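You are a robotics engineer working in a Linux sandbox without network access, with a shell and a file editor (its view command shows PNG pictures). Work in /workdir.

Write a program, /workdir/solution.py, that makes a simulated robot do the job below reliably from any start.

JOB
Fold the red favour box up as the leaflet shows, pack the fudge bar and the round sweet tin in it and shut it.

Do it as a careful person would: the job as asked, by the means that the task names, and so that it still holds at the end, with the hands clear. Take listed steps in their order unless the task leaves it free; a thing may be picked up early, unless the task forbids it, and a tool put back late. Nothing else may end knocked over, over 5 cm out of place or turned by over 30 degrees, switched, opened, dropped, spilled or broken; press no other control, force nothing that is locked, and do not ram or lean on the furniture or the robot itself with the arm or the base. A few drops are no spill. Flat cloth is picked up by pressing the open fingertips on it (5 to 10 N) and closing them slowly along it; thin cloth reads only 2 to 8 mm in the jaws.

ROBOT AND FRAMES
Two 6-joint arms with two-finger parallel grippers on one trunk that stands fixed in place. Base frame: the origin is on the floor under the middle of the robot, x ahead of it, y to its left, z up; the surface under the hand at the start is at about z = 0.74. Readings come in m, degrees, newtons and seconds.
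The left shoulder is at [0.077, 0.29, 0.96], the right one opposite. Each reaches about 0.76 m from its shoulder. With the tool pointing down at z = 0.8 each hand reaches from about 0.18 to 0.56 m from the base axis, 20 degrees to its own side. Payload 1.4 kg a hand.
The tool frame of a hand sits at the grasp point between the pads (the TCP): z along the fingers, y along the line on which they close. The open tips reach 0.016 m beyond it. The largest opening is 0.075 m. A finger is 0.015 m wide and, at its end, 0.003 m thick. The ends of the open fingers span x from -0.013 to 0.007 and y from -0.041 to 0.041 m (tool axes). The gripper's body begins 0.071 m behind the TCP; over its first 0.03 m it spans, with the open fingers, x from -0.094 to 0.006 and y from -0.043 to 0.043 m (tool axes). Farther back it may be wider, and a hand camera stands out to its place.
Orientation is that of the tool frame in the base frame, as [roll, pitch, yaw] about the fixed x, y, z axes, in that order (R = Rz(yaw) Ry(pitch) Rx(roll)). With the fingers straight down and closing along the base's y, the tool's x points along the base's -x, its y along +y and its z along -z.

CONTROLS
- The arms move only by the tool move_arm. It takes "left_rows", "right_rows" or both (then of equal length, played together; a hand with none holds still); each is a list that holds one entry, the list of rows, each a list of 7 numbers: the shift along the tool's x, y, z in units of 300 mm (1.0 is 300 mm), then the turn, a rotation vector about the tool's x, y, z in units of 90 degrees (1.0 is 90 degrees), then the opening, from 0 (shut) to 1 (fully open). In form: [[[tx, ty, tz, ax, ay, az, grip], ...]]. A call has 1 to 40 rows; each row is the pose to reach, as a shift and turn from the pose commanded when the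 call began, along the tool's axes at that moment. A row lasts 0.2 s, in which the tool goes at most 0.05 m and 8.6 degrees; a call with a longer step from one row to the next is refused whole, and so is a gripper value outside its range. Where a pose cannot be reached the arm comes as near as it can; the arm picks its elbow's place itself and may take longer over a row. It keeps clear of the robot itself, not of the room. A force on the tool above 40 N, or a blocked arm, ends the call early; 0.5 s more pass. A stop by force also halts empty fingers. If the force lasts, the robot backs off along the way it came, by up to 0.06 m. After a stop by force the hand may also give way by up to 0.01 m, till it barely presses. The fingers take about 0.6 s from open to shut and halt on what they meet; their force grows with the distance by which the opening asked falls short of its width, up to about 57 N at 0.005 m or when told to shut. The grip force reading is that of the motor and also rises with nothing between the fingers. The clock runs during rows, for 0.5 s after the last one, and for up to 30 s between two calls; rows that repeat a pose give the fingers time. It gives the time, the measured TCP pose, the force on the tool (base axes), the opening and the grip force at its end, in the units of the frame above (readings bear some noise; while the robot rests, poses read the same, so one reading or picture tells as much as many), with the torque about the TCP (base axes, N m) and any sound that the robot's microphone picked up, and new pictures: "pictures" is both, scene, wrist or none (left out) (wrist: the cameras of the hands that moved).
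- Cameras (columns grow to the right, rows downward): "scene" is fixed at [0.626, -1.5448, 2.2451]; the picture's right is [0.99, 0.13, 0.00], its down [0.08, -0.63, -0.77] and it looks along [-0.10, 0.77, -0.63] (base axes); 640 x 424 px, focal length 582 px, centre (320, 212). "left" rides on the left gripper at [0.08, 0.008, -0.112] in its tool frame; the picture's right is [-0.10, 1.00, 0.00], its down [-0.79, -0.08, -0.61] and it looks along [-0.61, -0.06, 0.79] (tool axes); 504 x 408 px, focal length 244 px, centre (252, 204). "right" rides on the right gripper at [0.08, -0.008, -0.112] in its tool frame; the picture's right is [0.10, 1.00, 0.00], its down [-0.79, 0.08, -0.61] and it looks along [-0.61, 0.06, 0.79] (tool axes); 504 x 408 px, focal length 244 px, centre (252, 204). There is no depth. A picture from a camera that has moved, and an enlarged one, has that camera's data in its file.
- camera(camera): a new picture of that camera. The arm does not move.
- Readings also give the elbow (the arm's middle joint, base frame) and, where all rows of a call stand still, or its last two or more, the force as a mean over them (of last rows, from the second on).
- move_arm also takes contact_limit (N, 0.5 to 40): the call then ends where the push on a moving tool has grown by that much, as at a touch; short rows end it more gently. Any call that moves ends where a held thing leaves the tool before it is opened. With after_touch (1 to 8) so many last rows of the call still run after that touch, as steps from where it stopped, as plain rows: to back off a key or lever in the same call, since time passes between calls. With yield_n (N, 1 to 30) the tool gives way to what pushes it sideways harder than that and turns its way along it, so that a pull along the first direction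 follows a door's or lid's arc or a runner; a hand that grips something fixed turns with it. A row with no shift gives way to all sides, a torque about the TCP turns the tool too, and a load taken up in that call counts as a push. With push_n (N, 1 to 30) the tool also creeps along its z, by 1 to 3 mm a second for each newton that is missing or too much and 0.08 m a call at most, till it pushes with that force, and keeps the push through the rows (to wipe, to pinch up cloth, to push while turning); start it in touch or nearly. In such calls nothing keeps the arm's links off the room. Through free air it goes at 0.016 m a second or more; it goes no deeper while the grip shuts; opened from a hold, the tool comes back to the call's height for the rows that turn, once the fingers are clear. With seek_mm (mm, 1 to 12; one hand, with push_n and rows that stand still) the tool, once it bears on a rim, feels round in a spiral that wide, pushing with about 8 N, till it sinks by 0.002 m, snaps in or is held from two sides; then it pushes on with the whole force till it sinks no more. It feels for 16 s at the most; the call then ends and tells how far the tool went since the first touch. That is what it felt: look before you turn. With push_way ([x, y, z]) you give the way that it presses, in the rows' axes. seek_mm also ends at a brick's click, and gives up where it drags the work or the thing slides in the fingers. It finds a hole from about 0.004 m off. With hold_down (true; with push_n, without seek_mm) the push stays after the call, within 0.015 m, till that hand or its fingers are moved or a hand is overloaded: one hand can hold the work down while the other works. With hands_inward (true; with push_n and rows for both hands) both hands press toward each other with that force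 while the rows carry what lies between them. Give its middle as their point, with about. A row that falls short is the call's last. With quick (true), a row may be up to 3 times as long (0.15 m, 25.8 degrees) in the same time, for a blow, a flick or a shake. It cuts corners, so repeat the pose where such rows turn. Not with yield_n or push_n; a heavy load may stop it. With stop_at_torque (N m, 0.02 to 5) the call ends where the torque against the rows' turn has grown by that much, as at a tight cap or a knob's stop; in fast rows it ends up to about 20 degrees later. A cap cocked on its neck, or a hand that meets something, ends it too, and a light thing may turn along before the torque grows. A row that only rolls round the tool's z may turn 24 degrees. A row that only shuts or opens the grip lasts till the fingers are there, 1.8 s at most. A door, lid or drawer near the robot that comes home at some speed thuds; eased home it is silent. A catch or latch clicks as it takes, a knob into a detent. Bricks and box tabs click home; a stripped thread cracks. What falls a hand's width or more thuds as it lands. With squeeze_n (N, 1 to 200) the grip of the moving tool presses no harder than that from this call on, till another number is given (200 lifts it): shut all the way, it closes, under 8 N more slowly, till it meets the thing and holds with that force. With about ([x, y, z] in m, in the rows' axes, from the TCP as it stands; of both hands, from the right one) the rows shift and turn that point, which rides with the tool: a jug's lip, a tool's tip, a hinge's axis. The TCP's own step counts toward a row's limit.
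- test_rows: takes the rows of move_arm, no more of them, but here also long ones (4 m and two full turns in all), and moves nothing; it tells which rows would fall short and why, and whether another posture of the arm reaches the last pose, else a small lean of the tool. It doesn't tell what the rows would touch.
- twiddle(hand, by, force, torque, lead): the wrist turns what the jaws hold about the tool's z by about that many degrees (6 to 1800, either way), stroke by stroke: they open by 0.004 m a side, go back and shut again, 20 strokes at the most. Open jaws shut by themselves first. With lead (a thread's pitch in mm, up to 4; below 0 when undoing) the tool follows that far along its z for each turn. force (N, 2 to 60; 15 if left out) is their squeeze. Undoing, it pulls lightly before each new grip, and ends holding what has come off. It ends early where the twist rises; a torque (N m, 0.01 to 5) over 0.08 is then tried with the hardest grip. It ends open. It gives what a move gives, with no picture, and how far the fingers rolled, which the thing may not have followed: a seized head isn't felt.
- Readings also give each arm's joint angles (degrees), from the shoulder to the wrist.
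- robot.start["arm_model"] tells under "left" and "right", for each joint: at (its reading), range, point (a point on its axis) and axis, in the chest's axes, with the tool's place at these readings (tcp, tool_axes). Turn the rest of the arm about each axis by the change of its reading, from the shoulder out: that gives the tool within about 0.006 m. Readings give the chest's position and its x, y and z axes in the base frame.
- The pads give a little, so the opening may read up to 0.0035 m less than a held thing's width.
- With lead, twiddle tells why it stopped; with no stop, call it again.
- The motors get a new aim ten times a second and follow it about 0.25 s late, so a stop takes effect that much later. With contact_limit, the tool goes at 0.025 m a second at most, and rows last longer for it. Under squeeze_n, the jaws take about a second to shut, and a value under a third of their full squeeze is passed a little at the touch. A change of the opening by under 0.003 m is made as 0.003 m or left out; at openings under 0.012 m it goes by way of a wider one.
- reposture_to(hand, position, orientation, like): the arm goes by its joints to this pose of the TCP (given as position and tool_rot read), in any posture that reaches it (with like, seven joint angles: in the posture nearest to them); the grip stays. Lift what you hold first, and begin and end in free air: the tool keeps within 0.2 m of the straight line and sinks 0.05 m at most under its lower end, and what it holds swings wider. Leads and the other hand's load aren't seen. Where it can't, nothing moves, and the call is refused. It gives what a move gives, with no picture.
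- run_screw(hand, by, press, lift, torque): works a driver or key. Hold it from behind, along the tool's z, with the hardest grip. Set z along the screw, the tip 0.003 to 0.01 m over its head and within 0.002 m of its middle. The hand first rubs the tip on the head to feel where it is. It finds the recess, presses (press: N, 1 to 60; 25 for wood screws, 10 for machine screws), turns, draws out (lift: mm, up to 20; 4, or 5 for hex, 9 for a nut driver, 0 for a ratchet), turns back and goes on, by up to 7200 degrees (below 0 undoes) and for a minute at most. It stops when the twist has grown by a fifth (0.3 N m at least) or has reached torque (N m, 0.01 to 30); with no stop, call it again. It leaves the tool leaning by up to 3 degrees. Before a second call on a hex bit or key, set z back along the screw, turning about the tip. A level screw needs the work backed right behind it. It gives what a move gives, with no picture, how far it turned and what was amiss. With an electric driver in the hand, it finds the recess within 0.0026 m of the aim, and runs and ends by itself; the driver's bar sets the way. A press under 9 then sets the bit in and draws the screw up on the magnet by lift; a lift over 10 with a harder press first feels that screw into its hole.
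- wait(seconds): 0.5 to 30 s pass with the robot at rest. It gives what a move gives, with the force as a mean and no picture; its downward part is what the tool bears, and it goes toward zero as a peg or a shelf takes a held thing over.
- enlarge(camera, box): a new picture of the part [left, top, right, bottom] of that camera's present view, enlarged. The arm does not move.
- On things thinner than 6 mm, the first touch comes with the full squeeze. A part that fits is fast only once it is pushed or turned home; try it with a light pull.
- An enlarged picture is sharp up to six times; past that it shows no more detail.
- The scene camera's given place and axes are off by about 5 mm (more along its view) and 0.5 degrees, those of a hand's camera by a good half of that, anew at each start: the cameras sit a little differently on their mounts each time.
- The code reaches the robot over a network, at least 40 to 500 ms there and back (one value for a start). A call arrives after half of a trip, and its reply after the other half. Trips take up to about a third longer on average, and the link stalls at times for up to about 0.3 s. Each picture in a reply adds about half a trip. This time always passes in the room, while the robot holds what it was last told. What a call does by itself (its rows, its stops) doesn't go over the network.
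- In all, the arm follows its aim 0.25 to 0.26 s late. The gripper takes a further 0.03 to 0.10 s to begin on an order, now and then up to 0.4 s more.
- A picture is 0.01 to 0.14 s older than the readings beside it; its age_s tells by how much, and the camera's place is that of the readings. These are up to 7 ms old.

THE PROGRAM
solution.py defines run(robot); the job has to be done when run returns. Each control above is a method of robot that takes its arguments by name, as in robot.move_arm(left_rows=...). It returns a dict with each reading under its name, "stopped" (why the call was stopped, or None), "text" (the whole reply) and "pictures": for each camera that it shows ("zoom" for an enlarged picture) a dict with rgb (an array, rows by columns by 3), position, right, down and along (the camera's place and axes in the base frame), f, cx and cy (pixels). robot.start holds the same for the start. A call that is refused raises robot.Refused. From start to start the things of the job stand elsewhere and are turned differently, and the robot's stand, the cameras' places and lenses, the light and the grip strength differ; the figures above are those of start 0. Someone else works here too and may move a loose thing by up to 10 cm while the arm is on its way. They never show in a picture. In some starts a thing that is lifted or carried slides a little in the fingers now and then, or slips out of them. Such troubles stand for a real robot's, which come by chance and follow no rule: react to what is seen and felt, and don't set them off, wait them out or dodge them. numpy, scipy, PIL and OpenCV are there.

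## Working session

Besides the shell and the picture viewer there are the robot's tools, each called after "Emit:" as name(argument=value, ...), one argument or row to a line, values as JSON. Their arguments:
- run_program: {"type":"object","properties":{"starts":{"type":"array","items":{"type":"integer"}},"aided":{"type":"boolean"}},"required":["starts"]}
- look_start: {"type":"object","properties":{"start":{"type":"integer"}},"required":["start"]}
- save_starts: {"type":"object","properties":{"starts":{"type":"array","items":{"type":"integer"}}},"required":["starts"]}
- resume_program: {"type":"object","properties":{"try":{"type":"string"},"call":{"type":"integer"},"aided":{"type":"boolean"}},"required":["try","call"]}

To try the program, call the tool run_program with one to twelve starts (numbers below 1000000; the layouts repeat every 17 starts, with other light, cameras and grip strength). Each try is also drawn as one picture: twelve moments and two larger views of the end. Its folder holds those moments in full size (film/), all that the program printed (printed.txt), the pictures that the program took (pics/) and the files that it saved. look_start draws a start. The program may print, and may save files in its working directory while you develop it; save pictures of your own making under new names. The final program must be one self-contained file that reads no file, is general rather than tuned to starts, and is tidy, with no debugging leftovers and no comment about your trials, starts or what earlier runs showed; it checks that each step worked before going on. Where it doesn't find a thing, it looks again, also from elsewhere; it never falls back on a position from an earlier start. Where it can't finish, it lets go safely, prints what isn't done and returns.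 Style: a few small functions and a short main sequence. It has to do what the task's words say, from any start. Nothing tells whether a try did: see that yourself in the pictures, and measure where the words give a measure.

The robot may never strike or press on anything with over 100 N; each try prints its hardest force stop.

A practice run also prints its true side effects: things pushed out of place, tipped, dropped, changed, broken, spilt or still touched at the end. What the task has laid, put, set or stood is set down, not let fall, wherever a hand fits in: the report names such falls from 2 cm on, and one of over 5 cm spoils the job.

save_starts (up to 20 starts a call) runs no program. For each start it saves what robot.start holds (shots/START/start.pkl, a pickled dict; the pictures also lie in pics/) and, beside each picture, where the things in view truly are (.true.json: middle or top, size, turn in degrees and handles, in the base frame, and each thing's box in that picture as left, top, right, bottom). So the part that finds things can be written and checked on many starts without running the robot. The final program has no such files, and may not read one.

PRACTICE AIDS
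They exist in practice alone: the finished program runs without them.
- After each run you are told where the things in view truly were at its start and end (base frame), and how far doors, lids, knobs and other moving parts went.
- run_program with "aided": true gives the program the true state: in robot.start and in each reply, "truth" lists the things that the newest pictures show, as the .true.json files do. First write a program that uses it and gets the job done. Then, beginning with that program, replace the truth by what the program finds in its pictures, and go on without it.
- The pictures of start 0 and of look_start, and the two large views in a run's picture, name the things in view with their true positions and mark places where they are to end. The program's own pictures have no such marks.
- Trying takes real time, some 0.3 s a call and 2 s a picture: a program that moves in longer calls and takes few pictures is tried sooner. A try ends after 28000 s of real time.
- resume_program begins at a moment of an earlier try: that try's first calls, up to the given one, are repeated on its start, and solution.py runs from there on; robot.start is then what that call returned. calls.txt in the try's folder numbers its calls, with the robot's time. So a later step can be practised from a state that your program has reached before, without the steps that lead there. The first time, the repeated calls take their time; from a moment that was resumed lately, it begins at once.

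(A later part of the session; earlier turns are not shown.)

View /workdir/pics/z.png

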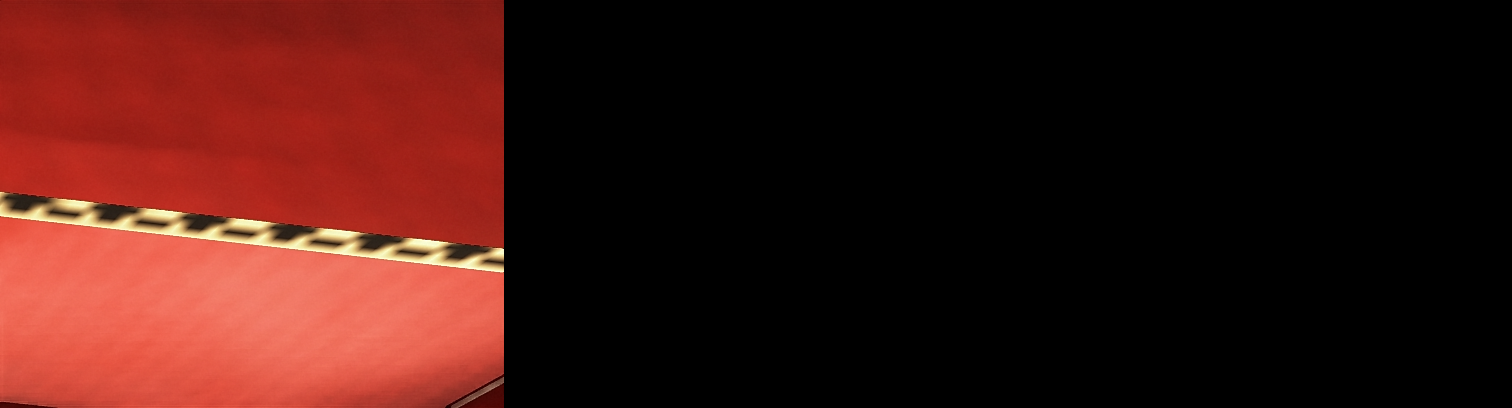

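View /workdir/runs/039_start15/film.png

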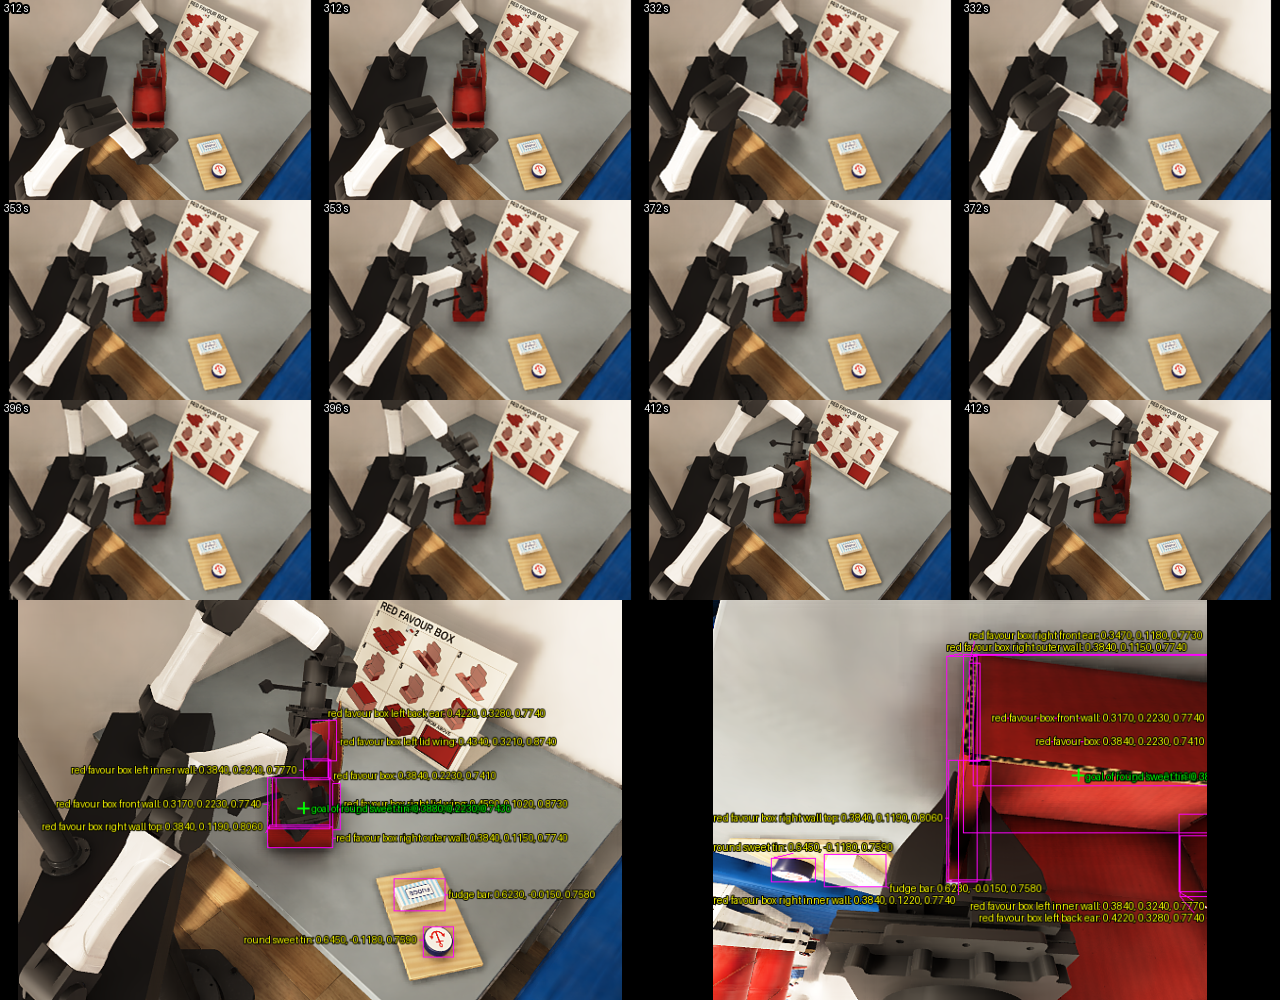

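```bash
cd /workdir/dev && ls ../runs/036_start15/z*.png ../runs/038_start15/z*.png; python3 -c "
from util import *
montage(sorted(glob.glob('../runs/036_start15/z*.png'))[:2]+glob.glob('../runs/038_start15/z*.png'),3,'/workdir/pics/z.png')"; cat util.py
```

```text
../runs/036_start15/z1.png
../runs/036_start15/z2.png
../runs/036_start15/z3.png
../runs/038_start15/z1.png
import numpy as np, cv2, pickle, json, glob, os
from PIL import Image
def start(s): return pickle.load(open(f'/workdir/shots/{s}/start.pkl','rb'))
def truth(s):
    o={}
    for c in ['scene','left','right']:
        for x in json.load(open(f'/workdir/shots/{s}/pics/000_{c}.true.json'))['things']: o[x['name']]=x
    return o
def loadpic(p):
    d=json.load(open(p.replace('.png','.json')))
    d={k:(np.array(v) if isinstance(v,list) else v) for k,v in d.items()}
    d['rgb']=np.array(Image.open(p).convert('RGB')); return d
def proj(p,X):
    d=np.asarray(X,float)-p['position']; z=d@p['along']
    return np.stack([p['cx']+p['f']*(d@p['right'])/z,p['cy']+p['f']*(d@p['down'])/z],-1)
def montage(ims,cols,path,scale=1):
    ims=[Image.open(i) if isinstance(i,str) else (Image.fromarray(i) if isinstance(i,np.ndarray) else i) for i in ims]
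    w=max(i.width for i in ims);h=max(i.height for i in ims)
    W=Image.new('RGB',(w*cols,h*((len(ims)+cols-1)//cols)))
    for k,i in enumerate(ims): W.paste(i,(w*(k%cols),h*(k//cols)))
    if scale!=1: W=W.resize((int(W.width*scale),int(W.height*scale)),Image.LANCZOS)
    W.save(path)
```

View /workdir/pics/z.png

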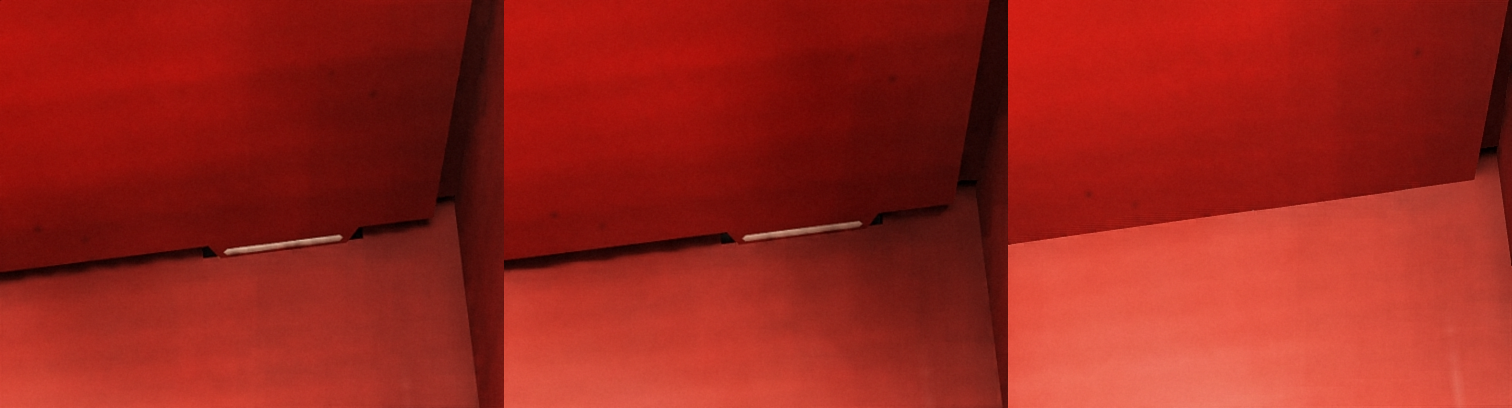

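View /workdir/pics/lay.png

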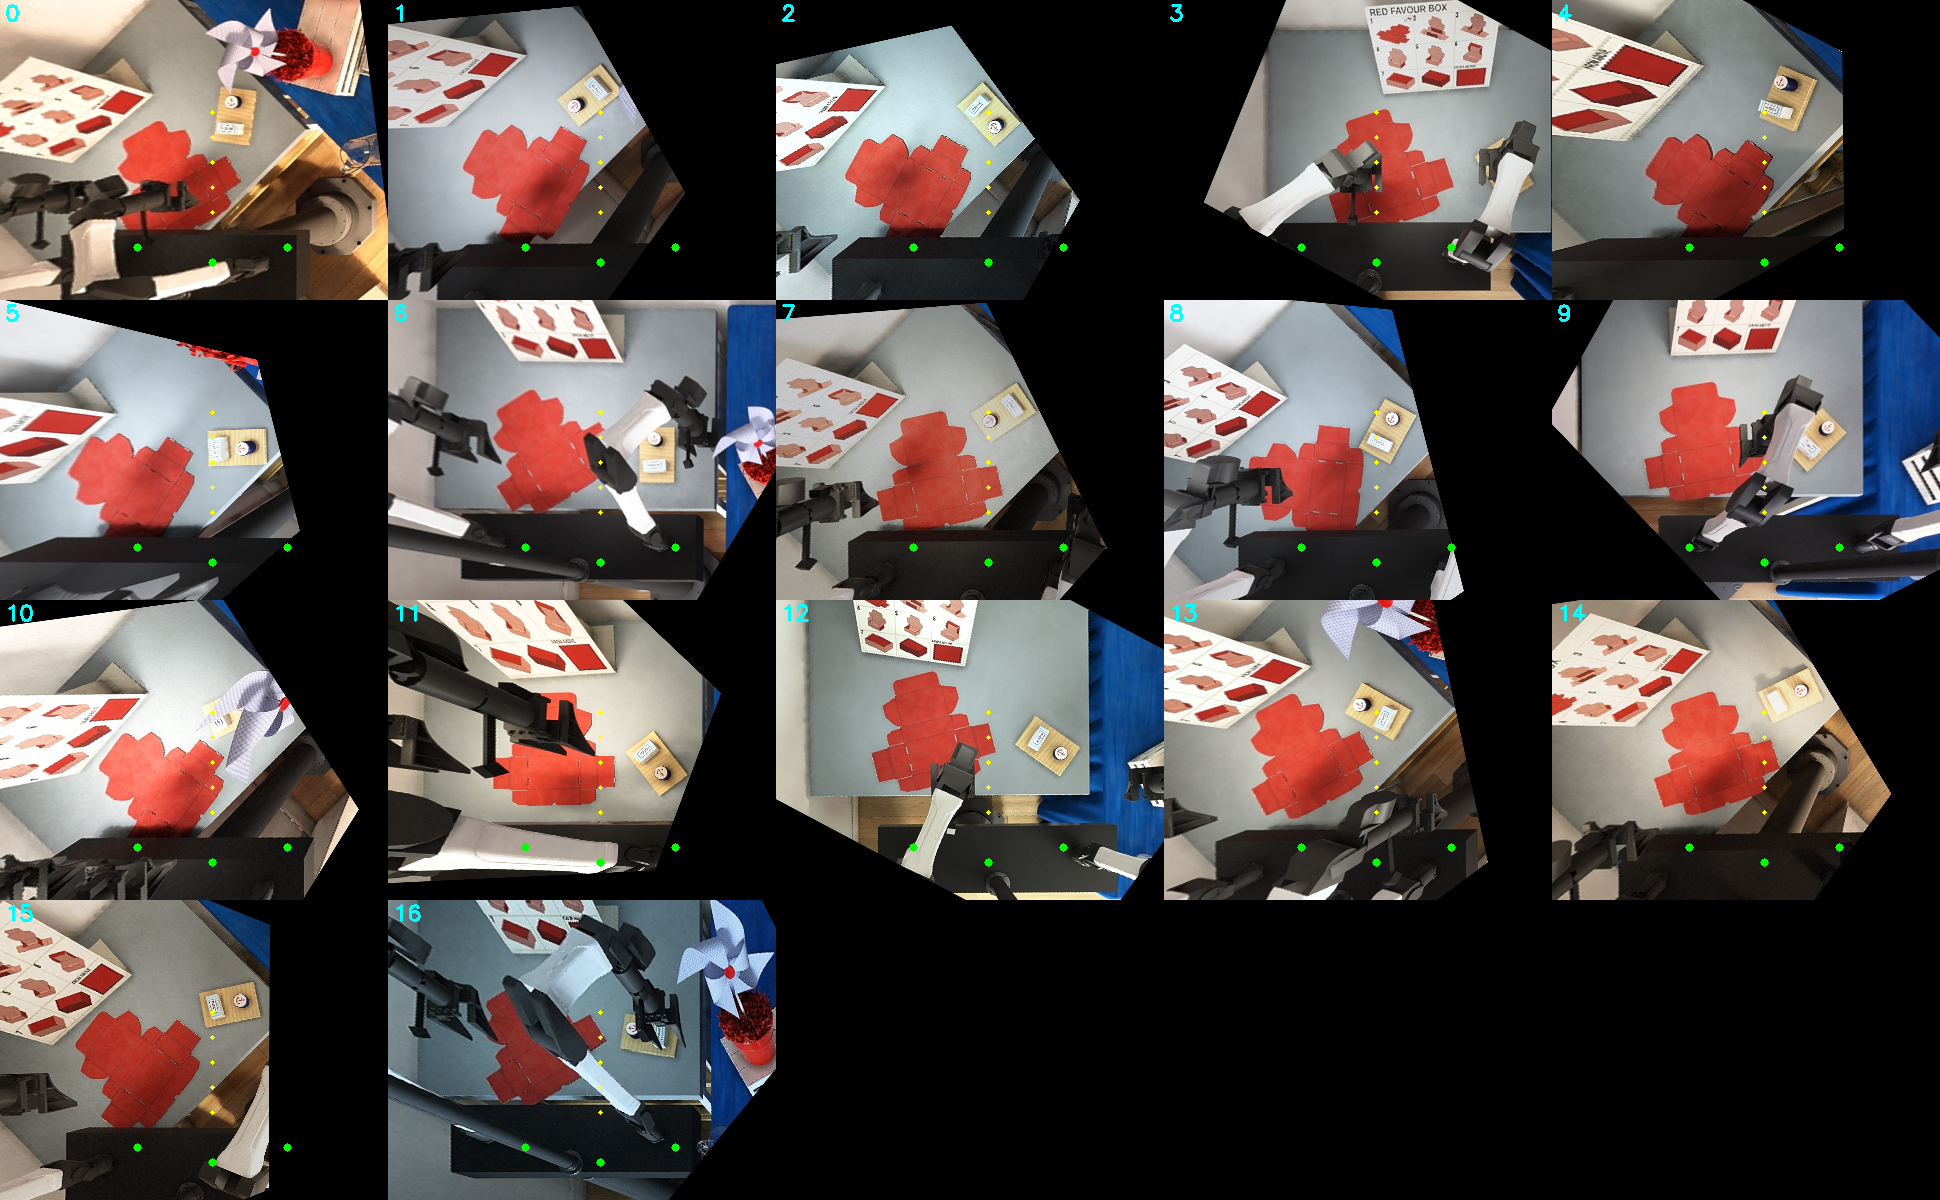

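```bash
cd /workdir/dev
cat lay.py
```

```text
from util import *
ims=[]
for s in range(17):
    p=start(s)['pictures']['scene']
    xs=np.arange(1.05,-0.15,-0.004); ys=np.arange(0.85,-0.7,-0.004)
    X,Y=np.meshgrid(xs,ys,indexing='ij')
    uv=proj(p,np.stack([X,Y,0*X+0.74],-1)).astype(np.float32)
    im=cv2.remap(p['rgb'],uv[...,0],uv[...,1],cv2.INTER_LINEAR)
    px=lambda x,y:(int((0.85-y)/0.004),int((1.05-x)/0.004))
    for q in [(0,0),(0.06,0.3),(0.06,-0.3)]: cv2.circle(im,px(*q),4,(0,255,0),-1)
    for x in [0.2,0.3,0.4,0.5,0.6]: cv2.circle(im,px(x,0),2,(255,255,0),-1)
    cv2.putText(im,str(s),(5,20),0,0.7,(0,255,255),2)
    ims.append(im)
montage(ims,5,'/workdir/pics/lay.png')
acc={}
for s in range(17):
    t=truth(s); b=t['red favour box']; c=np.array(b['centre'][:2])
    l=[k for k in t if k.endswith('outer wall') or k.endswith('lid') or k.endswith('inner wall') or k.endswith('flap')]
    an=[]
    for k in l:
        d=np.array(t[k]['centre'][:2])-c
        a=np.arctan2(d[1],d[0])-(0 if 'right' in k else np.pi if 'left' in k else np.pi/2)
        an.append(np.exp(1j*a)*(d@d))
    a=np.angle(sum(an)); R=np.array([[np.cos(a),-np.sin(a)],[np.sin(a),np.cos(a)]])
    for k,x in t.items():
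        if 'moves' in x: acc.setdefault(k,[]).append(np.r_[(np.array(x['centre'][:2])-c)@R,(np.array(x['pivot'][:2])-c)@R,(np.array(x.get('handles',[c])[0][:2])-c)@R]*1000)
for k,v in sorted(acc.items()): print(k,len(v),np.mean(v,0).round(1))
```

```bash
cd /workdir/dev && cat >> exp.py <<'E'

def let_go(b): T=b.tool;b.move([T,T,pose(.06*Z)@T],jaws=[b.jaws,.04,.04])
def slide(a,side,s):
    rig=a.rig;B=rig.box;A=np.concatenate([B@tips_at((s*.1047,-.01,.022),closing_along(g*X)) for g in(1,-1)]);A=A[A[:,2,2]<-cos(40)]
    T=A[a.strain(Step(A,rig.panels(),-10*Z,.01,True))[1].sum(0).argmin()];U=pose(.02*Z)@T
    a.travel(pose(.06*Z)@T,jaws=.04)
    for n in(10,14,18):
        a.move([U,U],jaws=[.03,0],squeeze_n=n);show(a,'gripped');a.move([U,T],force=[-n*Z,-1.2*n*Z]);a.shoot();show(a,'slid')
        a.move([a.tool]*2,jaws=[0,.03],squeeze_n=200)
        if tang(f'{side} wall top')>82: break
    a.move([pose(.06*Z)@T]);look(a);show(a)
def st_slide(rig): sync(rig);slide(rig.left,'left',-1);let_go(rig.right);park(rig.right)
def st_w5(rig):
    sync(rig);park(rig.left);rig.robot.d.eq_active[:]=1;cheat(rig,llw=10,**{k:90 for k in 'fw bw rfe rbe lfe lbe row low rwt lwt riw liw'.split()})
C=(.43,.19,-100)
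def st_toC(rig): hold_side(rig.left,'left',-1,-.02);carry(rig.left,*C);rig.left.move([rig.left.goal],force=-12*Z);look(rig.right)
def st_tuck(rig):
    a=rig.right;c='tuck flap';sync(rig)
    def make(sg):
        global SIDE
        SIDE=sg;return [clamp(rig,c,(72,297),{},jaws=.04,held=False,back=.045)]+[clamp(rig,c,(72,297),{c:k,'lid':l},jaws=j) for k,l,j in((0,0,.04),(0,0,0),(0,12,0),(30,12,0),(60,10,0),(90,8,0),(115,6,0),(140,5,0),(105,3,0),(75,2,0),(75,2,.03))]+[clamp(rig,c,(72,297),{c:75},jaws=.03,back=.05)]
    S,P=either(a,make,c);dirs(rig,P);a.travel(P[0],jaws=.04)
    for i,j in((1,3),(3,6),(6,9),(9,13)): go(a,S,P,i,j,.02);rig.left.shoot();show(a,j);j==9 and view(rig,(.3,-.5,.4))
    look(a);show(a)
def st_wr(rig): sweep(rig.right,'right lid wing',(141,188),173)
def st_wl(rig): let_go(rig.left);hold_side(rig.right,'right',1,-.04);sweep(rig.left,'left lid wing',(-141,188),173)
E
python3 go.py local 15 cal q=1; python3 go.py local 15 w5,toC,tuck,wr,wl from=cal cols=3
```

```text
MARK w5 18 t=34 [375 230 -0 -90 0] fw:89 bw:91 l:2 rfe:90 rbe:90 row:89 rwt:88 riw:92 lfe:90 lbe:90 low:89 lwt:88 liw:92 llw:8
hold l 4.0 [ 0.  -0.4  0.9]
20 closed l tip -105 -19 28 err 0 1 2 F 1 -4 12 w8.5/57 [375 230 0 -90 0] Lf+/low=58 Lf-/liw=58
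  STOP force [-18.   1.  43.]
Failed: the left hand was stopped on its way
21  l tip -104 -16 28 err 0 0 0 F 1 0 1 w8.5/57 [378 229 -0 -90 0] lwt:89 Lf+/low=68 Lf-/liw=58
21  r tip 481 -68 258 err 0 -1 0 F 0 0 0 w75.0/0 [378 229 -0 -90 0] 
 real 1s
```

View /workdir/pics/z.png

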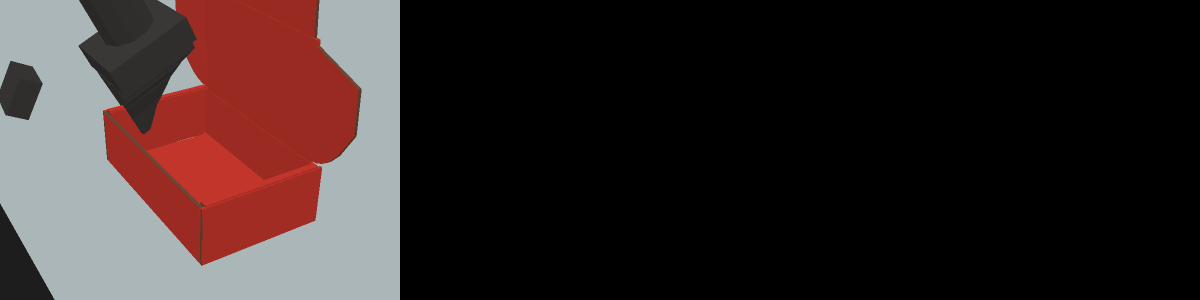

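```bash
cd /workdir/dev && cat >> exp.py <<'E'
def lift_to(a,x,y,yaw):
    rig=a.rig;sync(rig);G=pose((x,y,TABLE+CARD/2),yaw*Z)@inv(rig.box)@a.goal;U=pose(.015*Z);a.move([U@a.goal,U@G,G],pace=.015);a.shoot();show(a,'carried');sync(rig)
def st_toC(rig): hold_side(rig.left,'left',-1,-.02);lift_to(rig.left,*C);rig.left.move([rig.left.goal],force=-12*Z);look(rig.right)
E
python3 go.py local 15 toC,tuck,wr,wl from=w5 cols=3
```

```text
hold l 4.0 [ 0.  -0.4  0.9]
20 closed l tip -105 -19 28 err 0 1 2 F 1 -5 12 w8.5/57 [375 230 0 -90 0] fw:89 bw:91 l:2 rfe:90 rbe:90 row:89 rwt:88 riw:92 lfe:90 lbe:90 low:89 lwt:89 liw:92 llw:8 Lf+/low=57 Lf-/liw=58
22 carried l tip -68 55 28 err -1 0 2 F 0 -3 8 w8.5/57 [430 190 -0 -100 0] l:-0 lwt:91 liw:90 Lf+/low=62 Lf-/liw=61
MARK toC 24 t=42 [430 190 0 -100 0] fw:90 bw:91 rfe:90 rbe:90 row:89 rwt:88 riw:92 lfe:90 lbe:90 low:90 lwt:92 liw:89 llw:8
plan tuck flap r 6:j11 7:j10000 8:j10000 9:j10 12:j8
[[10 10 10 10 10 10 10 10 10 10 10 10 10]
 [ 0  0  0  0  0  0  0  0  0  0  0  0  0]
 [ 0  0  0  0  0  0  0  0  0  0  0  0  0]]
27 3 r tip 72 63 227 err 0 1 -4 F -2 -8 -4 w0.4/57 [430 190 1 -100 0] Lf+/low=63 Lf-/liw=65 Rf+/tf=74 Rf-/tf=66
29 6 r tip 72 5 204 err 0 -1 1 F 2 0 1 w2.3/57 [431 187 2 -102 1] l:11 tf:59 lwt:84 liw:97 llw:5 Rf+/tf=107 Rf-/tf=108 Lf+/low=92 Lf-/liw=90 Lwrist/tf=6
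  LIMIT right [ 99.4  61.   45.8   4.7  42.8 -30.8]
31 9 r tip 70 36 178 err -2 5 15 F 1 -6 14 w2.8/57 [433 192 1 -97 0] bw:90 l:7 tf:115 lwt:86 liw:95 Rf+/tf=127 Rf-/tf=133 Lf+/low=112 Lf-/liw=118 Lf-/lwt=2 Lrails/tf=8
  LIMIT right [101.1  62.4  40.5   5.4  38.4 -24.4]
  STOP force [-16.   7.  46.]
Failed: the right hand was stopped on its way
32  l tip -110 -23 21 err -6 -4 -5 F 13 0 13 w7.8/57 [430 197 5 -98 2] fw:91 l:3 tf:119 lwt:82 liw:99 Lrails/tf=13 Rf+/tf=131 Rf-/tf=170 Lf+/low=110 Lf-/liw=113 Lf-/lwt=14
32  r tip 70 38 180 err 0 0 0 F -8 -2 -12 w0.5/57 [430 197 5 -98 2] 
 real 6s
```

View /workdir/pics/z.png

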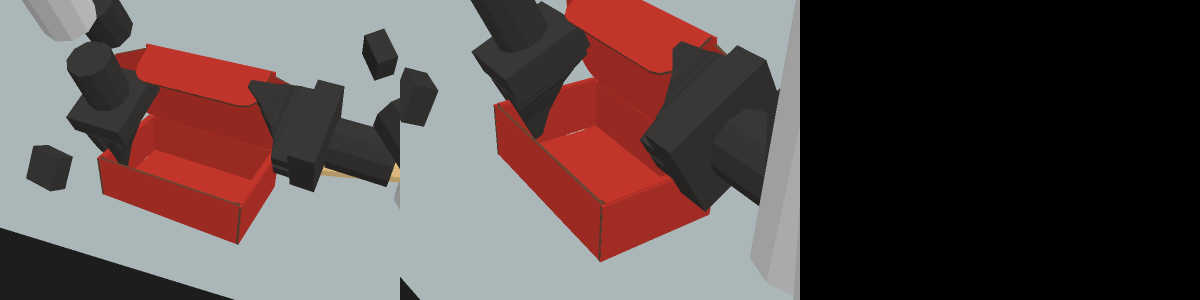

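```bash
cd /workdir/dev && cat >> exp.py <<'E'
def grip(b,panel,xy,away,states=({},),n=12,tol=25,thick=0):
    rig=b.rig;A=np.concatenate([rig.panels()[panel]@tips_at(np.r_[xy,thick]/1000,closing_along(g*Z)) for g in(1,-1)]);A=A[A[:,:3,2]@rig.box[:3,:3]@unit(np.array(away,float))<-cos(tol)]
    c=sum(b.strain(Step(A,rig.panels(s),-n*Z,.02,True))[1].sum(0) for s in states);T=A[c.argmin()];print('grip',b.hand[0],c.min().round(),-T[:3,2]@rig.box[:3,:3],T[:3,0]@rig.box[:3,:3])
    b.travel(T@pose(-.06*Z),jaws=.04);b.move([T,T,T],jaws=[.04,0,0],force=[0*Z,0*Z,-n*Z]);show(b,'closed')
def let_go(b): T=b.tool;b.move([T,T,T@pose(-.06*Z)],jaws=[b.jaws,.04,.04])
def st_toC(rig): hold_side(rig.left,'left',-1,-.02);lift_to(rig.left,*C);let_go(rig.left)
def st_tuck(rig):
    sync(rig);grip(rig.left,'left lid wing',(-112,215),(-.6,0,.8));sweep(rig.right,'tuck flap',(45,308),138)
def st_wl(rig): let_go(rig.left);grip(rig.right,'front wall',(45,-98),(.4,0,.9));sweep(rig.left,'left lid wing',(-141,188),173)
C=(.42,.19,-90)
E
python3 go.py local 15 toC,tuck,wr,wl from=w5 cols=3
```

```text
hold l 4.0 [ 0.  -0.4  0.9]
20 closed l tip -105 -19 28 err 0 1 2 F 1 -5 12 w8.5/57 [375 230 0 -90 0] fw:89 bw:91 l:2 rfe:90 rbe:90 row:89 rwt:88 riw:92 lfe:90 lbe:90 low:89 lwt:89 liw:92 llw:8 Lf+/low=57 Lf-/liw=58
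22 carried l tip -65 26 28 err 0 0 2 F 0 -4 9 w8.5/57 [421 190 -0 -90 0] l:0 lwt:91 liw:90 Lf+/low=62 Lf-/liw=61
MARK toC 23 t=43 [421 190 -0 -90 0] fw:90 bw:91 rfe:90 rbe:90 row:89 rwt:88 riw:92 lfe:90 lbe:90 low:90 lwt:91 liw:89 llw:8
grip l 0.0 [-0.6 -0.1  0.8] [-0.8 -0.1 -0.6]
25 closed l tip -113 62 148 err -1 1 0 F 0 -5 17 w0.1/57 [423 189 1 -89 0] Lf+/low=57 Lf-/liw=57 Lf+/llw=67 Lf-/llw=73
plan tuck flap r 1:c18
27 swept r tip 46 62 179 err 1 32 20 F 5 5 12 w-1.9/46 [391 221 0 -106 0] fw:91 tf:-8 llw:22 Lf-top/tf=44 Lf+/llw=136 Lf-/llw=136 Lf+mid/l=15 Lf+mid/tf=3 Lf+top/tf=22 Lf+sh/tf=22 Rf+/tf=16 Lf+/l=50 Rf+mid/tf=19 Rf+sh/tf=15
29  r tip 57 86 217 err 2 13 -2 F -1 5 -1 w-1.9/47 [386 219 0 -107 0] Lf+top/tf=27 Lf+sh/tf=27 Lf-top/tf=57 Rf+sh/tf=14 Lf+/llw=30 Lf-/llw=35 Rf+mid/tf=12 Rf+/tf=6
MARK tuck 29 t=61 [386 219 0 -107 0] fw:91 bw:91 tf:-7 rfe:90 rbe:90 row:89 rwt:88 riw:92 lfe:90 lbe:90 low:89 lwt:90 liw:89 llw:22
plan right lid wing r
31 swept r tip 58 68 125 err 4 10 3 F 0 0 0 w-1.8/48 [423 196 0 -87 0] tf:-1 rlw:62 llw:6 Lf+top/tf=29 Lf+sh/tf=29 Lf-top/tf=48 Rf+/tf=6 Lf+/llw=145 Lf-/llw=136 Lf+/l=79 Lf+mid/l=35 Lf-/l=87 Lf+mid/tf=3 Rf+mid/tf=8 Rf+mid/rlw=5 Rf+/rlw=4 Rf-/rlw=4 Rf-mid/rlw=7
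33  r tip 80 -56 122 err 0 0 1 F 0 0 0 w-1.8/48 [426 196 -0 -86 0] Lf-/l=42 Lf-top/tf=3 Lf+/llw=85 Lf-/llw=112
MARK wr 33 t=69 [426 196 -0 -86 0] fw:91 bw:91 rfe:90 rbe:90 row:89 rwt:89 riw:91 rlw:62 lfe:90 lbe:90 low:89 lwt:90 liw:89 llw:6
grip r 0.0 [0.3 0.  1. ] [ 1.  -0.  -0.3]
36 closed r tip 45 -67 32 err 0 -1 0 F 1 -1 13 w2.3/57 [426 198 -0 -87 0] Lf+/llw=78 Lf-/llw=78 Rf+/fw=58 Rf-/fw=57
plan left lid wing l 1:c38
38 swept l tip -56 61 123 err -3 4 2 F -4 -1 1 w-1.8/48 [430 194 -0 -89 0] bw:84 l:-2 llw:147 Rf+/fw=71 Rf-/fw=68 Lf+/llw=5 Lf-/llw=6
40  l tip -109 13 120 err -1 1 -1 F -1 0 0 w-1.8/48 [429 195 0 -89 0] bw:91 llw:81 Rf+/fw=59 Rf-/fw=58 Lf-/llw=4 Lf+/llw=2
MARK wl 40 t=89 [429 195 0 -89 0] fw:91 bw:91 l:-2 rfe:90 rbe:90 row:89 rwt:89 riw:91 rlw:61 lfe:90 lbe:90 low:89 lwt:90 liw:90 llw:81
 real 16s
```

View /workdir/pics/z.png

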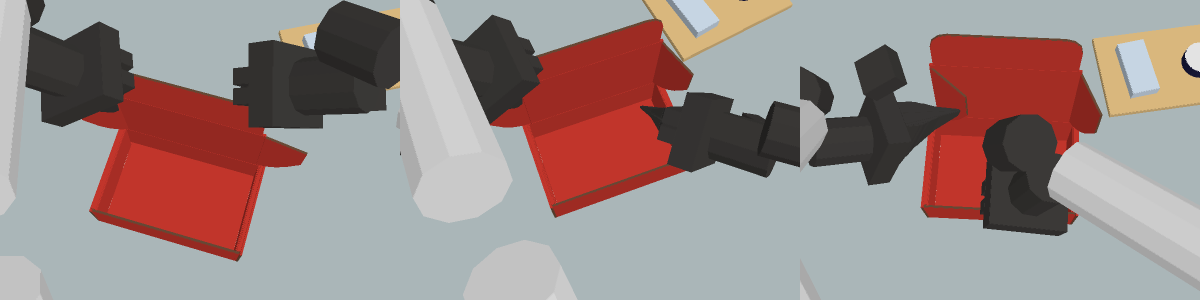

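```bash
cd /workdir/dev && cat >> exp.py <<'E'
def st_tuck(rig):
    sync(rig);grip(rig.right,'lid',(72,205),(.85,0,.5),[{'tuck flap':k} for k in(0,45,90,138)]);sweep(rig.left,'tuck flap',(0,308),138)
def st_wl(rig): sweep(rig.left,'left lid wing',(-141,188),173)
def st_wr(rig): let_go(rig.right);grip(rig.left,'front wall',(-45,-98),(-.4,0,.9));sweep(rig.right,'right lid wing',(141,188),173)
E
sed -i 's/b.travel(T@pose(-.06\*Z),jaws=.04);b.move(\[T,T,T\]/b.back=.105 if panel=="lid" else .06;b.travel(T@pose(-b.back*Z),jaws=.04);b.move([T,T,T]/; s/T@pose(-.06\*Z)\],jaws=\[b.jaws/T@pose(-getattr(b,"back",.06)*Z)],jaws=[b.jaws/' exp.py
python3 go.py local 15 tuck,wl,wr from=toC cols=3
```

```text
grip r 6.0 [ 0.8 -0.   0.6] [ 0.6  0.  -0.8]
25 closed r tip 73 64 138 err 1 1 -1 F 2 1 12 w2.4/57 [420 191 0 -90 0] Lf+/low=57 Lf-/liw=57 Rf+/l=58 Rf-/l=58
plan tuck flap l 0:c7 2:c22
27 swept l tip 4 97 207 err 4 66 47 F -2 8 34 w-1.8/48 [413 189 0 -87 0] tf:3 Rf+/l=65 Rf-/l=68 Lf+/tf=38 Lf-/tf=30 Rf+/tf=9 Rf+top/tf=16 Rf-/rlw=10
29  l tip 6 78 229 err 1 32 11 F 1 14 0 w-1.8/47 [394 189 0 -82 0] rlw:2 Rf+/l=52 Rf-/l=57 Lf+/tf=19 Lf-/tf=26 Rf+/tf=14 Rf+top/tf=27 Rf-/rlw=23 Lf-mid/tf=2
MARK tuck 29 t=59 [394 189 0 -82 0] fw:91 bw:91 tf:2 rfe:90 rbe:90 row:89 rwt:88 riw:92 rlw:2 lfe:90 lbe:90 low:89 lwt:90 liw:89 llw:8
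plan left lid wing l 1:c13
31 swept l tip -55 63 125 err -2 7 3 F 0 0 0 w-1.8/48 [405 193 8 -90 7] l:7 rlw:0 llw:11 Rf+/l=72 Rf-/l=68 Lf-/tf=19 Rf+/tf=8 Rf+top/tf=21 Rf-/rlw=22 Lf+/tf=16 Lf+/llw=5 Lf-/llw=1
33  l tip -104 -8 119 err 0 0 0 F 0 0 0 w-1.8/48 [405 193 8 -90 7] Rf+/l=59 Rf-/l=59
MARK wl 33 t=71 [405 193 8 -90 7] fw:91 bw:90 l:7 tf:2 rfe:90 rbe:90 row:89 rwt:88 riw:91 lfe:90 lbe:90 low:89 lwt:90 liw:89 llw:11
grip l 0.0 [-0.1  0.   1. ] [-1.  -0.  -0.1]
36 closed l tip -45 -66 32 err 0 0 1 F 0 -1 15 w2.5/57 [405 191 0 -89 0] l:1 Rf+/l=58 Rf-/l=58 Lf+/fw=57 Lf-/fw=58
plan right lid wing r
38 swept r tip 59 62 123 err 5 9 3 F 3 -3 1 w-1.8/47 [409 194 -0 -88 0] bw:84 l:-3 rlw:145 Lf+/fw=61 Lf-/fw=63 Rf+/rlw=4 Rf-/rlw=6
40  r tip 108 12 115 err 2 2 -1 F 1 0 0 w-1.8/48 [407 193 0 -88 0] bw:91 l:-0 rlw:82 Lf+/fw=62 Lf-/fw=63 Rf-/rlw=4 Rf+/rlw=1
MARK wr 40 t=92 [407 193 0 -88 0] fw:91 bw:91 rfe:90 rbe:90 row:89 rwt:89 riw:91 rlw:82 lfe:90 lbe:90 low:89 lwt:90 liw:90 llw:10
 real 13s
```

View /workdir/pics/z.png

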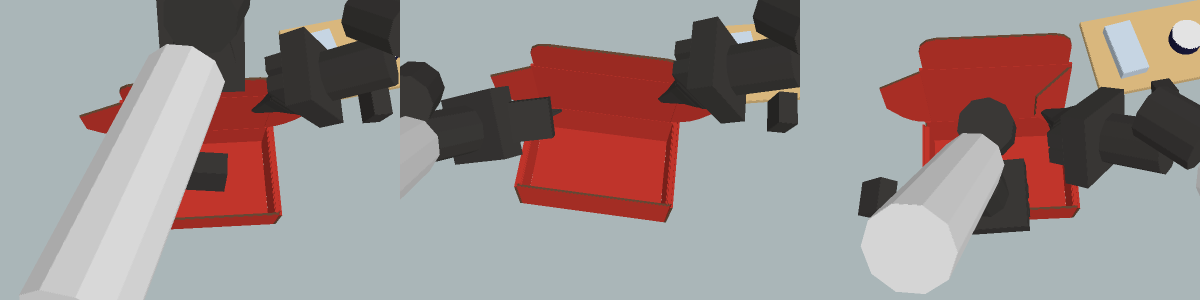

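```bash
cd /workdir/dev && cat >> exp.py <<'E'
def st_toC(rig):
    a=rig.right
    if a.width>.02: hold_side(a,'right',1,-.02)
    park(rig.left);lift_to(a,*C);a.move([a.goal],force=-12*Z)
def st_wl(rig): sweep(rig.left,'left lid wing',(-141,188),178);let_go(rig.right);grip(rig.left,'front wall',(-55,-98),(-.5,0,.85),tol=10)
def st_tuck(rig):
    a=rig.right;c='tuck flap';sync(rig)
    def make(sg):
        global SIDE
        SIDE=sg;return [clamp(rig,c,(70,295),{},jaws=.04,held=False,back=.045)]+[clamp(rig,c,(70,295),{c:k,'lid':l},jaws=j) for k,l,j in((0,0,.04),(0,0,0),(30,2,0),(60,2,0),(85,1,0),(108,0,0),(85,0,0),(62,0,0),(62,0,.03))]+[clamp(rig,c,(70,295),{c:62},jaws=.03,back=.05)]
    S,P=either(a,make,c);dirs(rig,P);a.travel(P[0],jaws=.04)
    for i,j in((1,3),(3,7),(7,11)): go(a,S,P,i,j,.02);rig.left.shoot();show(a,j);j==7 and view(rig,(.3,-.5,.4))
    look(a);show(a)
def st_wr(rig): sweep(rig.right,'right lid wing',(141,188),178)
def pack(a,name,spot,axes,squeeze,opening):
    rig=a.rig;t=DEV['T'][name];p=np.r_[t['centre'][:2]+DEV['off'],TABLE+.014];P=rig.panels();q=apply(rig.box,(*spot,.0064))
    A=np.concatenate([closing_along(spin(Z,t['yaw']+k)[:3,1])[::2] for k in axes]);A=A[A[:,2,2]<-cos(41)];turns=spin(Z,np.arange(-90,91,15))
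    pick=a.strain(Step(tips_at(p,A),P,0*Z,JAWS))[1].sum(0)
    put=np.array([sum(a.strain(Step(tips_at(q+h*Z,R@A),P,0*Z,opening))[1].sum(0) for h in(0,.08)) for R in turns])
    i,j=np.unravel_index((pick+put).argmin(),put.shape);T,U=tips_at(p,A[j]),tips_at(q,turns[i]@A[j]);print('pack',pick[j].round(),put[i,j].round(),-U[:3,2]@rig.box[:3,:3],U[:3,1]@rig.box[:3,:3])
    a.travel(pose(.05*Z)@T);a.trim();a.move([T]);a.trim();a.move([T,T],jaws=0,squeeze_n=squeeze);show(a,'picked')
    a.move([pose(.09*Z)@T,pose(.1*Z)@U,pose(.08*Z)@U],pace=.03);a.trim();a.move([U],force=-2*Z);show(a,'put');a.move([U,U,pose(.085*Z)@U],jaws=opening,squeeze_n=200);look(a);show(a)
    print(apply(inv(tbox()),DEV['T'][name]['centre'])*1000)
def st_pack(rig):
    let_go(rig.left);park(rig.left);pack(rig.right,'fudge bar',(-.033,0),(0,180),5,.058);pack(rig.right,'round sweet tin',(.05,0),range(0,360,30),12,.066)
def st_shut(rig):
    a,b=rig.right,rig.left;c='tuck flap';sync(rig);B=rig.box;t0=rig.tracker.angle(c);xy=(0,293)
    def push(l,t,n):
        s=touch(rig,c,xy,{c:t,'lid':l});p=apply(inv(B)@s.panels[c],np.r_[xy,0]/1000)-(0,.0665,.065)
        return s._replace(force=B[:3,:3]@(np.cross(X,p)*.3/(p@p)-n*unit(p)))
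    S=[touch(rig,c,xy,{},0,15)]+[push(l,t0+d,n) for l,d,n in((0,3,2),(12,8,3),(25,6,2),(40,4,1),(52,4,1))]+[push(*v) for v in((52,80,7),(54,100,9),(57,116,9),(65,116,9),(74,115,9),(75,103,2))]+[free(rig,(0,-80,80),{c:102,'lid':72})]
    P=plan(a,S,'shut');dirs(rig,P);a.travel(P[0],jaws=0);go(a,S,P,1,6);a.shoot();show(a,'down');sync(rig)
    Q=[free(rig,(0,y,z)) for y,z in((88,85),(80,52),(70,52))];R=plan(b,Q,'stop');b.travel(R[0],jaws=0);go(b,Q,R,1,3)
    for i,j in((6,9),(9,11),(11,13)): go(a,S,P,i,j,.008);j==9 and a.trim();a.shoot();show(a,j);view(rig,(.5,-.3,.25))
    off(b);S=[touch(rig,'lid',(0,235),{'lid':l,c:t},n,o) for l,t,n,o in((60,102,0,15),(72,102,3,0),(90,90,6,0),(90,90,15,0),(90,90,0,0),(80,90,0,30))]
    P=plan(a,S,'press');a.travel(P[0],jaws=0);go(a,S,P,1,4);a.shoot();show(a,'pressed');go(a,S,P,4,6);rig.call('wait',seconds=5);look(a);show(a);view(rig,(.5,-.3,.25))
E
python3 go.py local 15 toC,wl,tuck,wr,pack,shut from=w5 cols=4
```

```text
hold r 4.0 [ 0.  -0.4  0.9]
20 closed r tip 105 -20 28 err 0 0 2 F 1 -2 5 w8.5/57 [375 230 -0 -90 0] fw:90 bw:91 l:2 rfe:90 rbe:90 row:89 rwt:88 riw:93 lfe:90 lbe:90 low:89 lwt:88 liw:92 llw:8 Rf-/row=58 Rf+/riw=57
23 carried r tip 146 26 28 err 0 -1 2 F 0 -2 3 w8.5/57 [420 190 -0 -90 0] l:0 rwt:92 riw:89 Rf-/row=63 Rf+/riw=61
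MARK toC 24 t=45 [420 190 -0 -90 0] fw:90 bw:91 rfe:90 rbe:90 row:89 rwt:92 riw:89 lfe:90 lbe:90 low:89 lwt:88 liw:92 llw:8
plan left lid wing l 1:c41 2:c4
26 swept l tip -57 66 122 err -4 5 1 F -1 -3 2 w-1.8/47 [423 189 2 -91 1] bw:84 l:-3 llw:155 Rf-/row=74 Rf+/riw=77 Lf+/llw=5 Lf-/llw=6
28  l tip -105 16 120 err 0 0 0 F 0 0 0 w-1.8/48 [422 188 -0 -90 0] bw:86 llw:82 Lf-/llw=3 Rf-/row=70 Rf+/riw=67
grip l 0.0 [-0.4  0.   0.9] [-0.9 -0.  -0.4]
31 closed l tip -55 -66 32 err 0 0 1 F -1 -2 17 w2.3/57 [422 188 0 -90 0] bw:90 l:-2 rwt:91 Rf-/row=58 Rf+/riw=57 Lf+/fw=59 Lf-/fw=63
MARK wl 31 t=68 [422 188 0 -90 0] fw:90 bw:90 l:-2 rfe:90 rbe:90 row:89 rwt:91 riw:89 lfe:90 lbe:90 low:89 lwt:88 liw:91 llw:81
plan tuck flap r
[[10 10 10 10 10 10 10 10 10 10 10]
 [ 0  0  0  0  0  0  0  0  0  0  0]
 [ 0  0  0  0  0  0  0  0  0  0  0]]
34 3 r tip 71 68 228 err 1 0 -1 F 1 0 0 w2.4/57 [422 188 0 -90 0] Lf+/fw=63 Lf-/fw=64 Rf+/tf=57 Rf-/tf=57
36 7 r tip 69 30 185 err -1 -4 1 F -13 -1 9 w-1.3/54 [428 189 1 -89 1] bw:91 l:7 tf:100 Lf+/fw=86 Lf-/fw=78 Rf+/tf=100 Rf-/tf=138 Lwrist/tf=24
38 11 r tip 120 43 211 err 0 0 0 F 0 0 0 w30.0/0 [433 188 1 -91 0] fw:87 l:13 tf:80 rwt:89 riw:91 Lf+/fw=73 Lf-/fw=73 Rf+/tf=104 Rf-/tf=106 Lwrist/tf=48
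39  r tip 119 34 211 err 0 0 0 F 0 0 0 w30.0/0 [433 188 1 -91 0] Lf+/fw=54 Lf-/fw=52 Lwrist/tf=4
MARK tuck 39 t=82 [433 188 1 -91 0] fw:87 bw:91 l:13 tf:80 rfe:90 rbe:90 row:89 rwt:89 riw:91 lfe:90 lbe:90 low:89 lwt:89 liw:91 llw:80
plan right lid wing r
41 swept r tip 54 49 115 err 1 -1 -4 F 1 -5 -2 w-1.9/47 [438 197 0 -87 0] bw:88 tf:84 rlw:154 Lf+/fw=73 Lf-/fw=72 Lwrist/tf=6 Rf+/rlw=4 Rf-/rlw=6
43  r tip 111 5 110 err 0 0 1 F 0 0 0 w-1.8/48 [433 195 -0 -89 0] l:11 rlw:82 Lf+/fw=70 Lf-/fw=67 Lwrist/tf=5 Rf-/rlw=5
MARK wr 43 t=93 [433 195 -0 -89 0] fw:88 bw:89 l:11 tf:85 rfe:90 rbe:90 row:89 rwt:89 riw:90 rlw:82 lfe:90 lbe:90 low:89 lwt:89 liw:90 llw:80
pack 0.0 20000.0 [-0.5 -0.1  0.8] [-0.3  1.  -0. ]
50 picked r tip 213 187 12 err 0 0 -1 F 0 0 -1 w44.0/5 [422 206 -0 -98 0] fw:90 bw:91 l:4 tf:48 Lf+/fw=58 Lf-/fw=56 Lwrist/tf=4 Rf+/f=5 Rf-/f=5
  LIMIT right [ 80.3  34.9  -6.2 -22.4  52.6 -21.7]
  LIMIT right [ 80.3  34.9  -6.2 -20.8  62.5 -21.7]
  LIMIT right [ 80.3  28.4  -6.2 -19.9  62.5 -21.7]
  STOP force [-2.  4. 43.]
Failed: the right hand was stopped on its way
53  l tip -136 -130 259 err 0 0 0 F 0 0 0 w75.0/0 [390 286 0 -115 0] l:41 rlw:87 lwt:93 liw:86 llw:87 Rf+/f=11 Rf-/f=7 Rrails/l=5 Rbracket/rlw=6 Rwrist/tf=16 Rrails/rlw=11 Rwrist/l=4 Rf+/T=25 Rf-/T=18
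53  r tip 77 -83 -4 err 0 0 0 F 0 0 1 w44.0/5 [390 286 0 -115 0] 
 real 19s
```

View /workdir/pics/z.png

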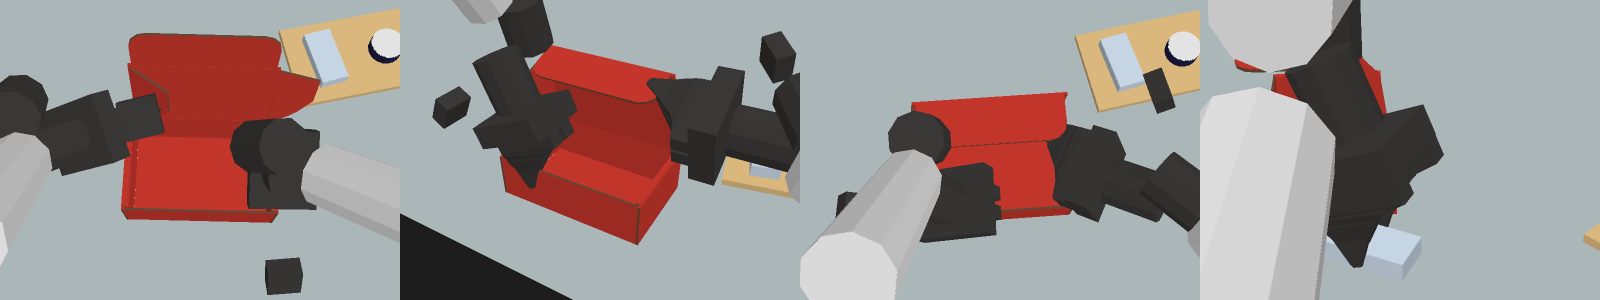

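```bash
cd /workdir/dev && cat >> exp.py <<'E'
def st_wl(rig): sweep(rig.left,'left lid wing',(-141,188),178);let_go(rig.right);sync(rig);grip(rig.left,'front wall',(-55,-98),(-.5,0,.85),[{'tuck flap':k,'lid':12} for k in(50,90)])
E
python3 go.py local 15 wl,tuck,wr,shut from=toC cols=4 | cut -c1-200 | tail -32
```

```text
plan left lid wing l 1:c41 2:c4
26 swept l tip -57 66 122 err -4 5 1 F -2 -3 0 w-1.8/47 [423 189 1 -91 1] bw:84 l:-3 llw:154 Rf-/row=67 Rf+/riw=65 Lf+/llw=5 Lf-/llw=6
28  l tip -106 16 120 err 0 0 0 F 0 0 0 w-1.8/48 [422 187 -0 -90 0] bw:86 llw:82 Lf-/llw=3 Rf-/row=64 Rf+/riw=64
grip l 1.0 [-0.6  0.   0.8] [-0.8 -0.  -0.6]
31 closed l tip -56 -65 32 err -1 1 0 F -4 -1 16 w2.3/57 [423 186 0 -90 0] bw:90 l:-2 rwt:91 Rf-/row=65 Rf+/riw=62 Lf-/llw=0 Lf+/fw=63 Lf-/fw=64
MARK wl 31 t=67 [423 186 0 -90 0] fw:90 bw:90 l:-2 rfe:90 rbe:90 row:90 rwt:91 riw:89 lfe:90 lbe:90 low:89 lwt:88 liw:91 llw:81
plan tuck flap r 6:j4
[[10 10 10 10 10 10 10 10 10 10 10]
 [ 0  0  0  0  0  0  0  0  0  0  0]
 [ 0  0  0  0  0  0  0  0  0  0  0]]
34 3 r tip 71 65 228 err 1 0 0 F 1 0 0 w2.4/57 [423 186 0 -90 0] Lf+/fw=63 Lf-/fw=64 Rf+/tf=57 Rf-/tf=57
36 7 r tip 69 29 187 err -1 -4 4 F 1 -1 -10 w-0.2/57 [427 189 2 -89 2] fw:92 l:8 tf:98 rwt:70 riw:108 lwt:70 liw:108 Lf+/fw=86 Lf-/fw=82 Rf+/tf=120 Rf-/tf=116
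38 11 r tip 120 41 211 err 0 0 0 F 0 0 0 w30.0/0 [421 188 2 -91 2] l:4 tf:50 Lf+/fw=76 Lf-/fw=77 Rf+/tf=83 Rf-/tf=85
39  r tip 121 43 211 err 0 0 0 F 0 0 0 w30.0/0 [421 188 2 -91 2] Lf+/fw=59 Lf-/fw=59
MARK tuck 39 t=83 [421 188 2 -91 2] fw:92 bw:91 l:4 tf:50 rfe:90 rbe:90 row:89 rwt:70 riw:108 lfe:90 lbe:90 low:89 lwt:70 liw:108 llw:80
plan right lid wing r
41 swept r tip 58 65 126 err 5 8 5 F 2 -2 1 w-1.8/48 [425 193 1 -88 1] bw:86 l:-3 rlw:151 Lf+/fw=69 Lf-/fw=70 Rf-/rlw=7 Rf+/rlw=5
43  r tip 106 13 118 err 0 0 1 F 0 0 0 w-1.8/48 [423 191 1 -90 1] l:-1 tf:48 rlw:80 Lf+/fw=66 Lf-/fw=69 Rf+/rlw=3
MARK wr 43 t=99 [423 191 1 -90 1] fw:92 bw:86 tf:48 rfe:90 rbe:89 row:89 rwt:70 riw:108 rlw:80 lfe:90 lbe:89 low:89 lwt:70 liw:108 llw:79
plan shut r 1:c3
[[ 6  7  7  7  7  6  4  2  2  2  2  2  2]
 [-5 -3 -3 -3 -3 -5 -6 -8 -8 -8 -8 -8 -7]
 [ 7  7  7  7  7  7  7  5  5  5  5  5  7]]
46 down r tip -5 -28 180 err -5 29 32 F 6 5 13 w-1.9/46 [421 190 1 -91 1] bw:89 l:23 tf:75 rlw:82 llw:82 Lf+/fw=66 Lf-/fw=63 Rf-/tf=17 Lrails/llw=11 Lrails/tf=8
plan stop l 2:j32c32
  STOP force [ 4. 12. 41.]
Failed: the left hand was stopped on its way
47  l tip 16 110 166 err 0 0 0 F -1 0 1 w2.3/57 [461 156 107 85 82] l:-2 tf:69 rlw:59 Lf+/fw=81 Lf-/fw=83 Lrails/tf=17 Rf-/tf=30 Lrails/llw=8 Rf+/tf=3 Rf-top/l=3 Lf+/lwt=60 Rf-mid/tf=6 Rf-top/rlw=15 R
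47  r tip 4 -55 145 err 3 -1 -2 F 0 0 0 w-1.8/48 [461 156 107 85 82] 
 real 24s
```

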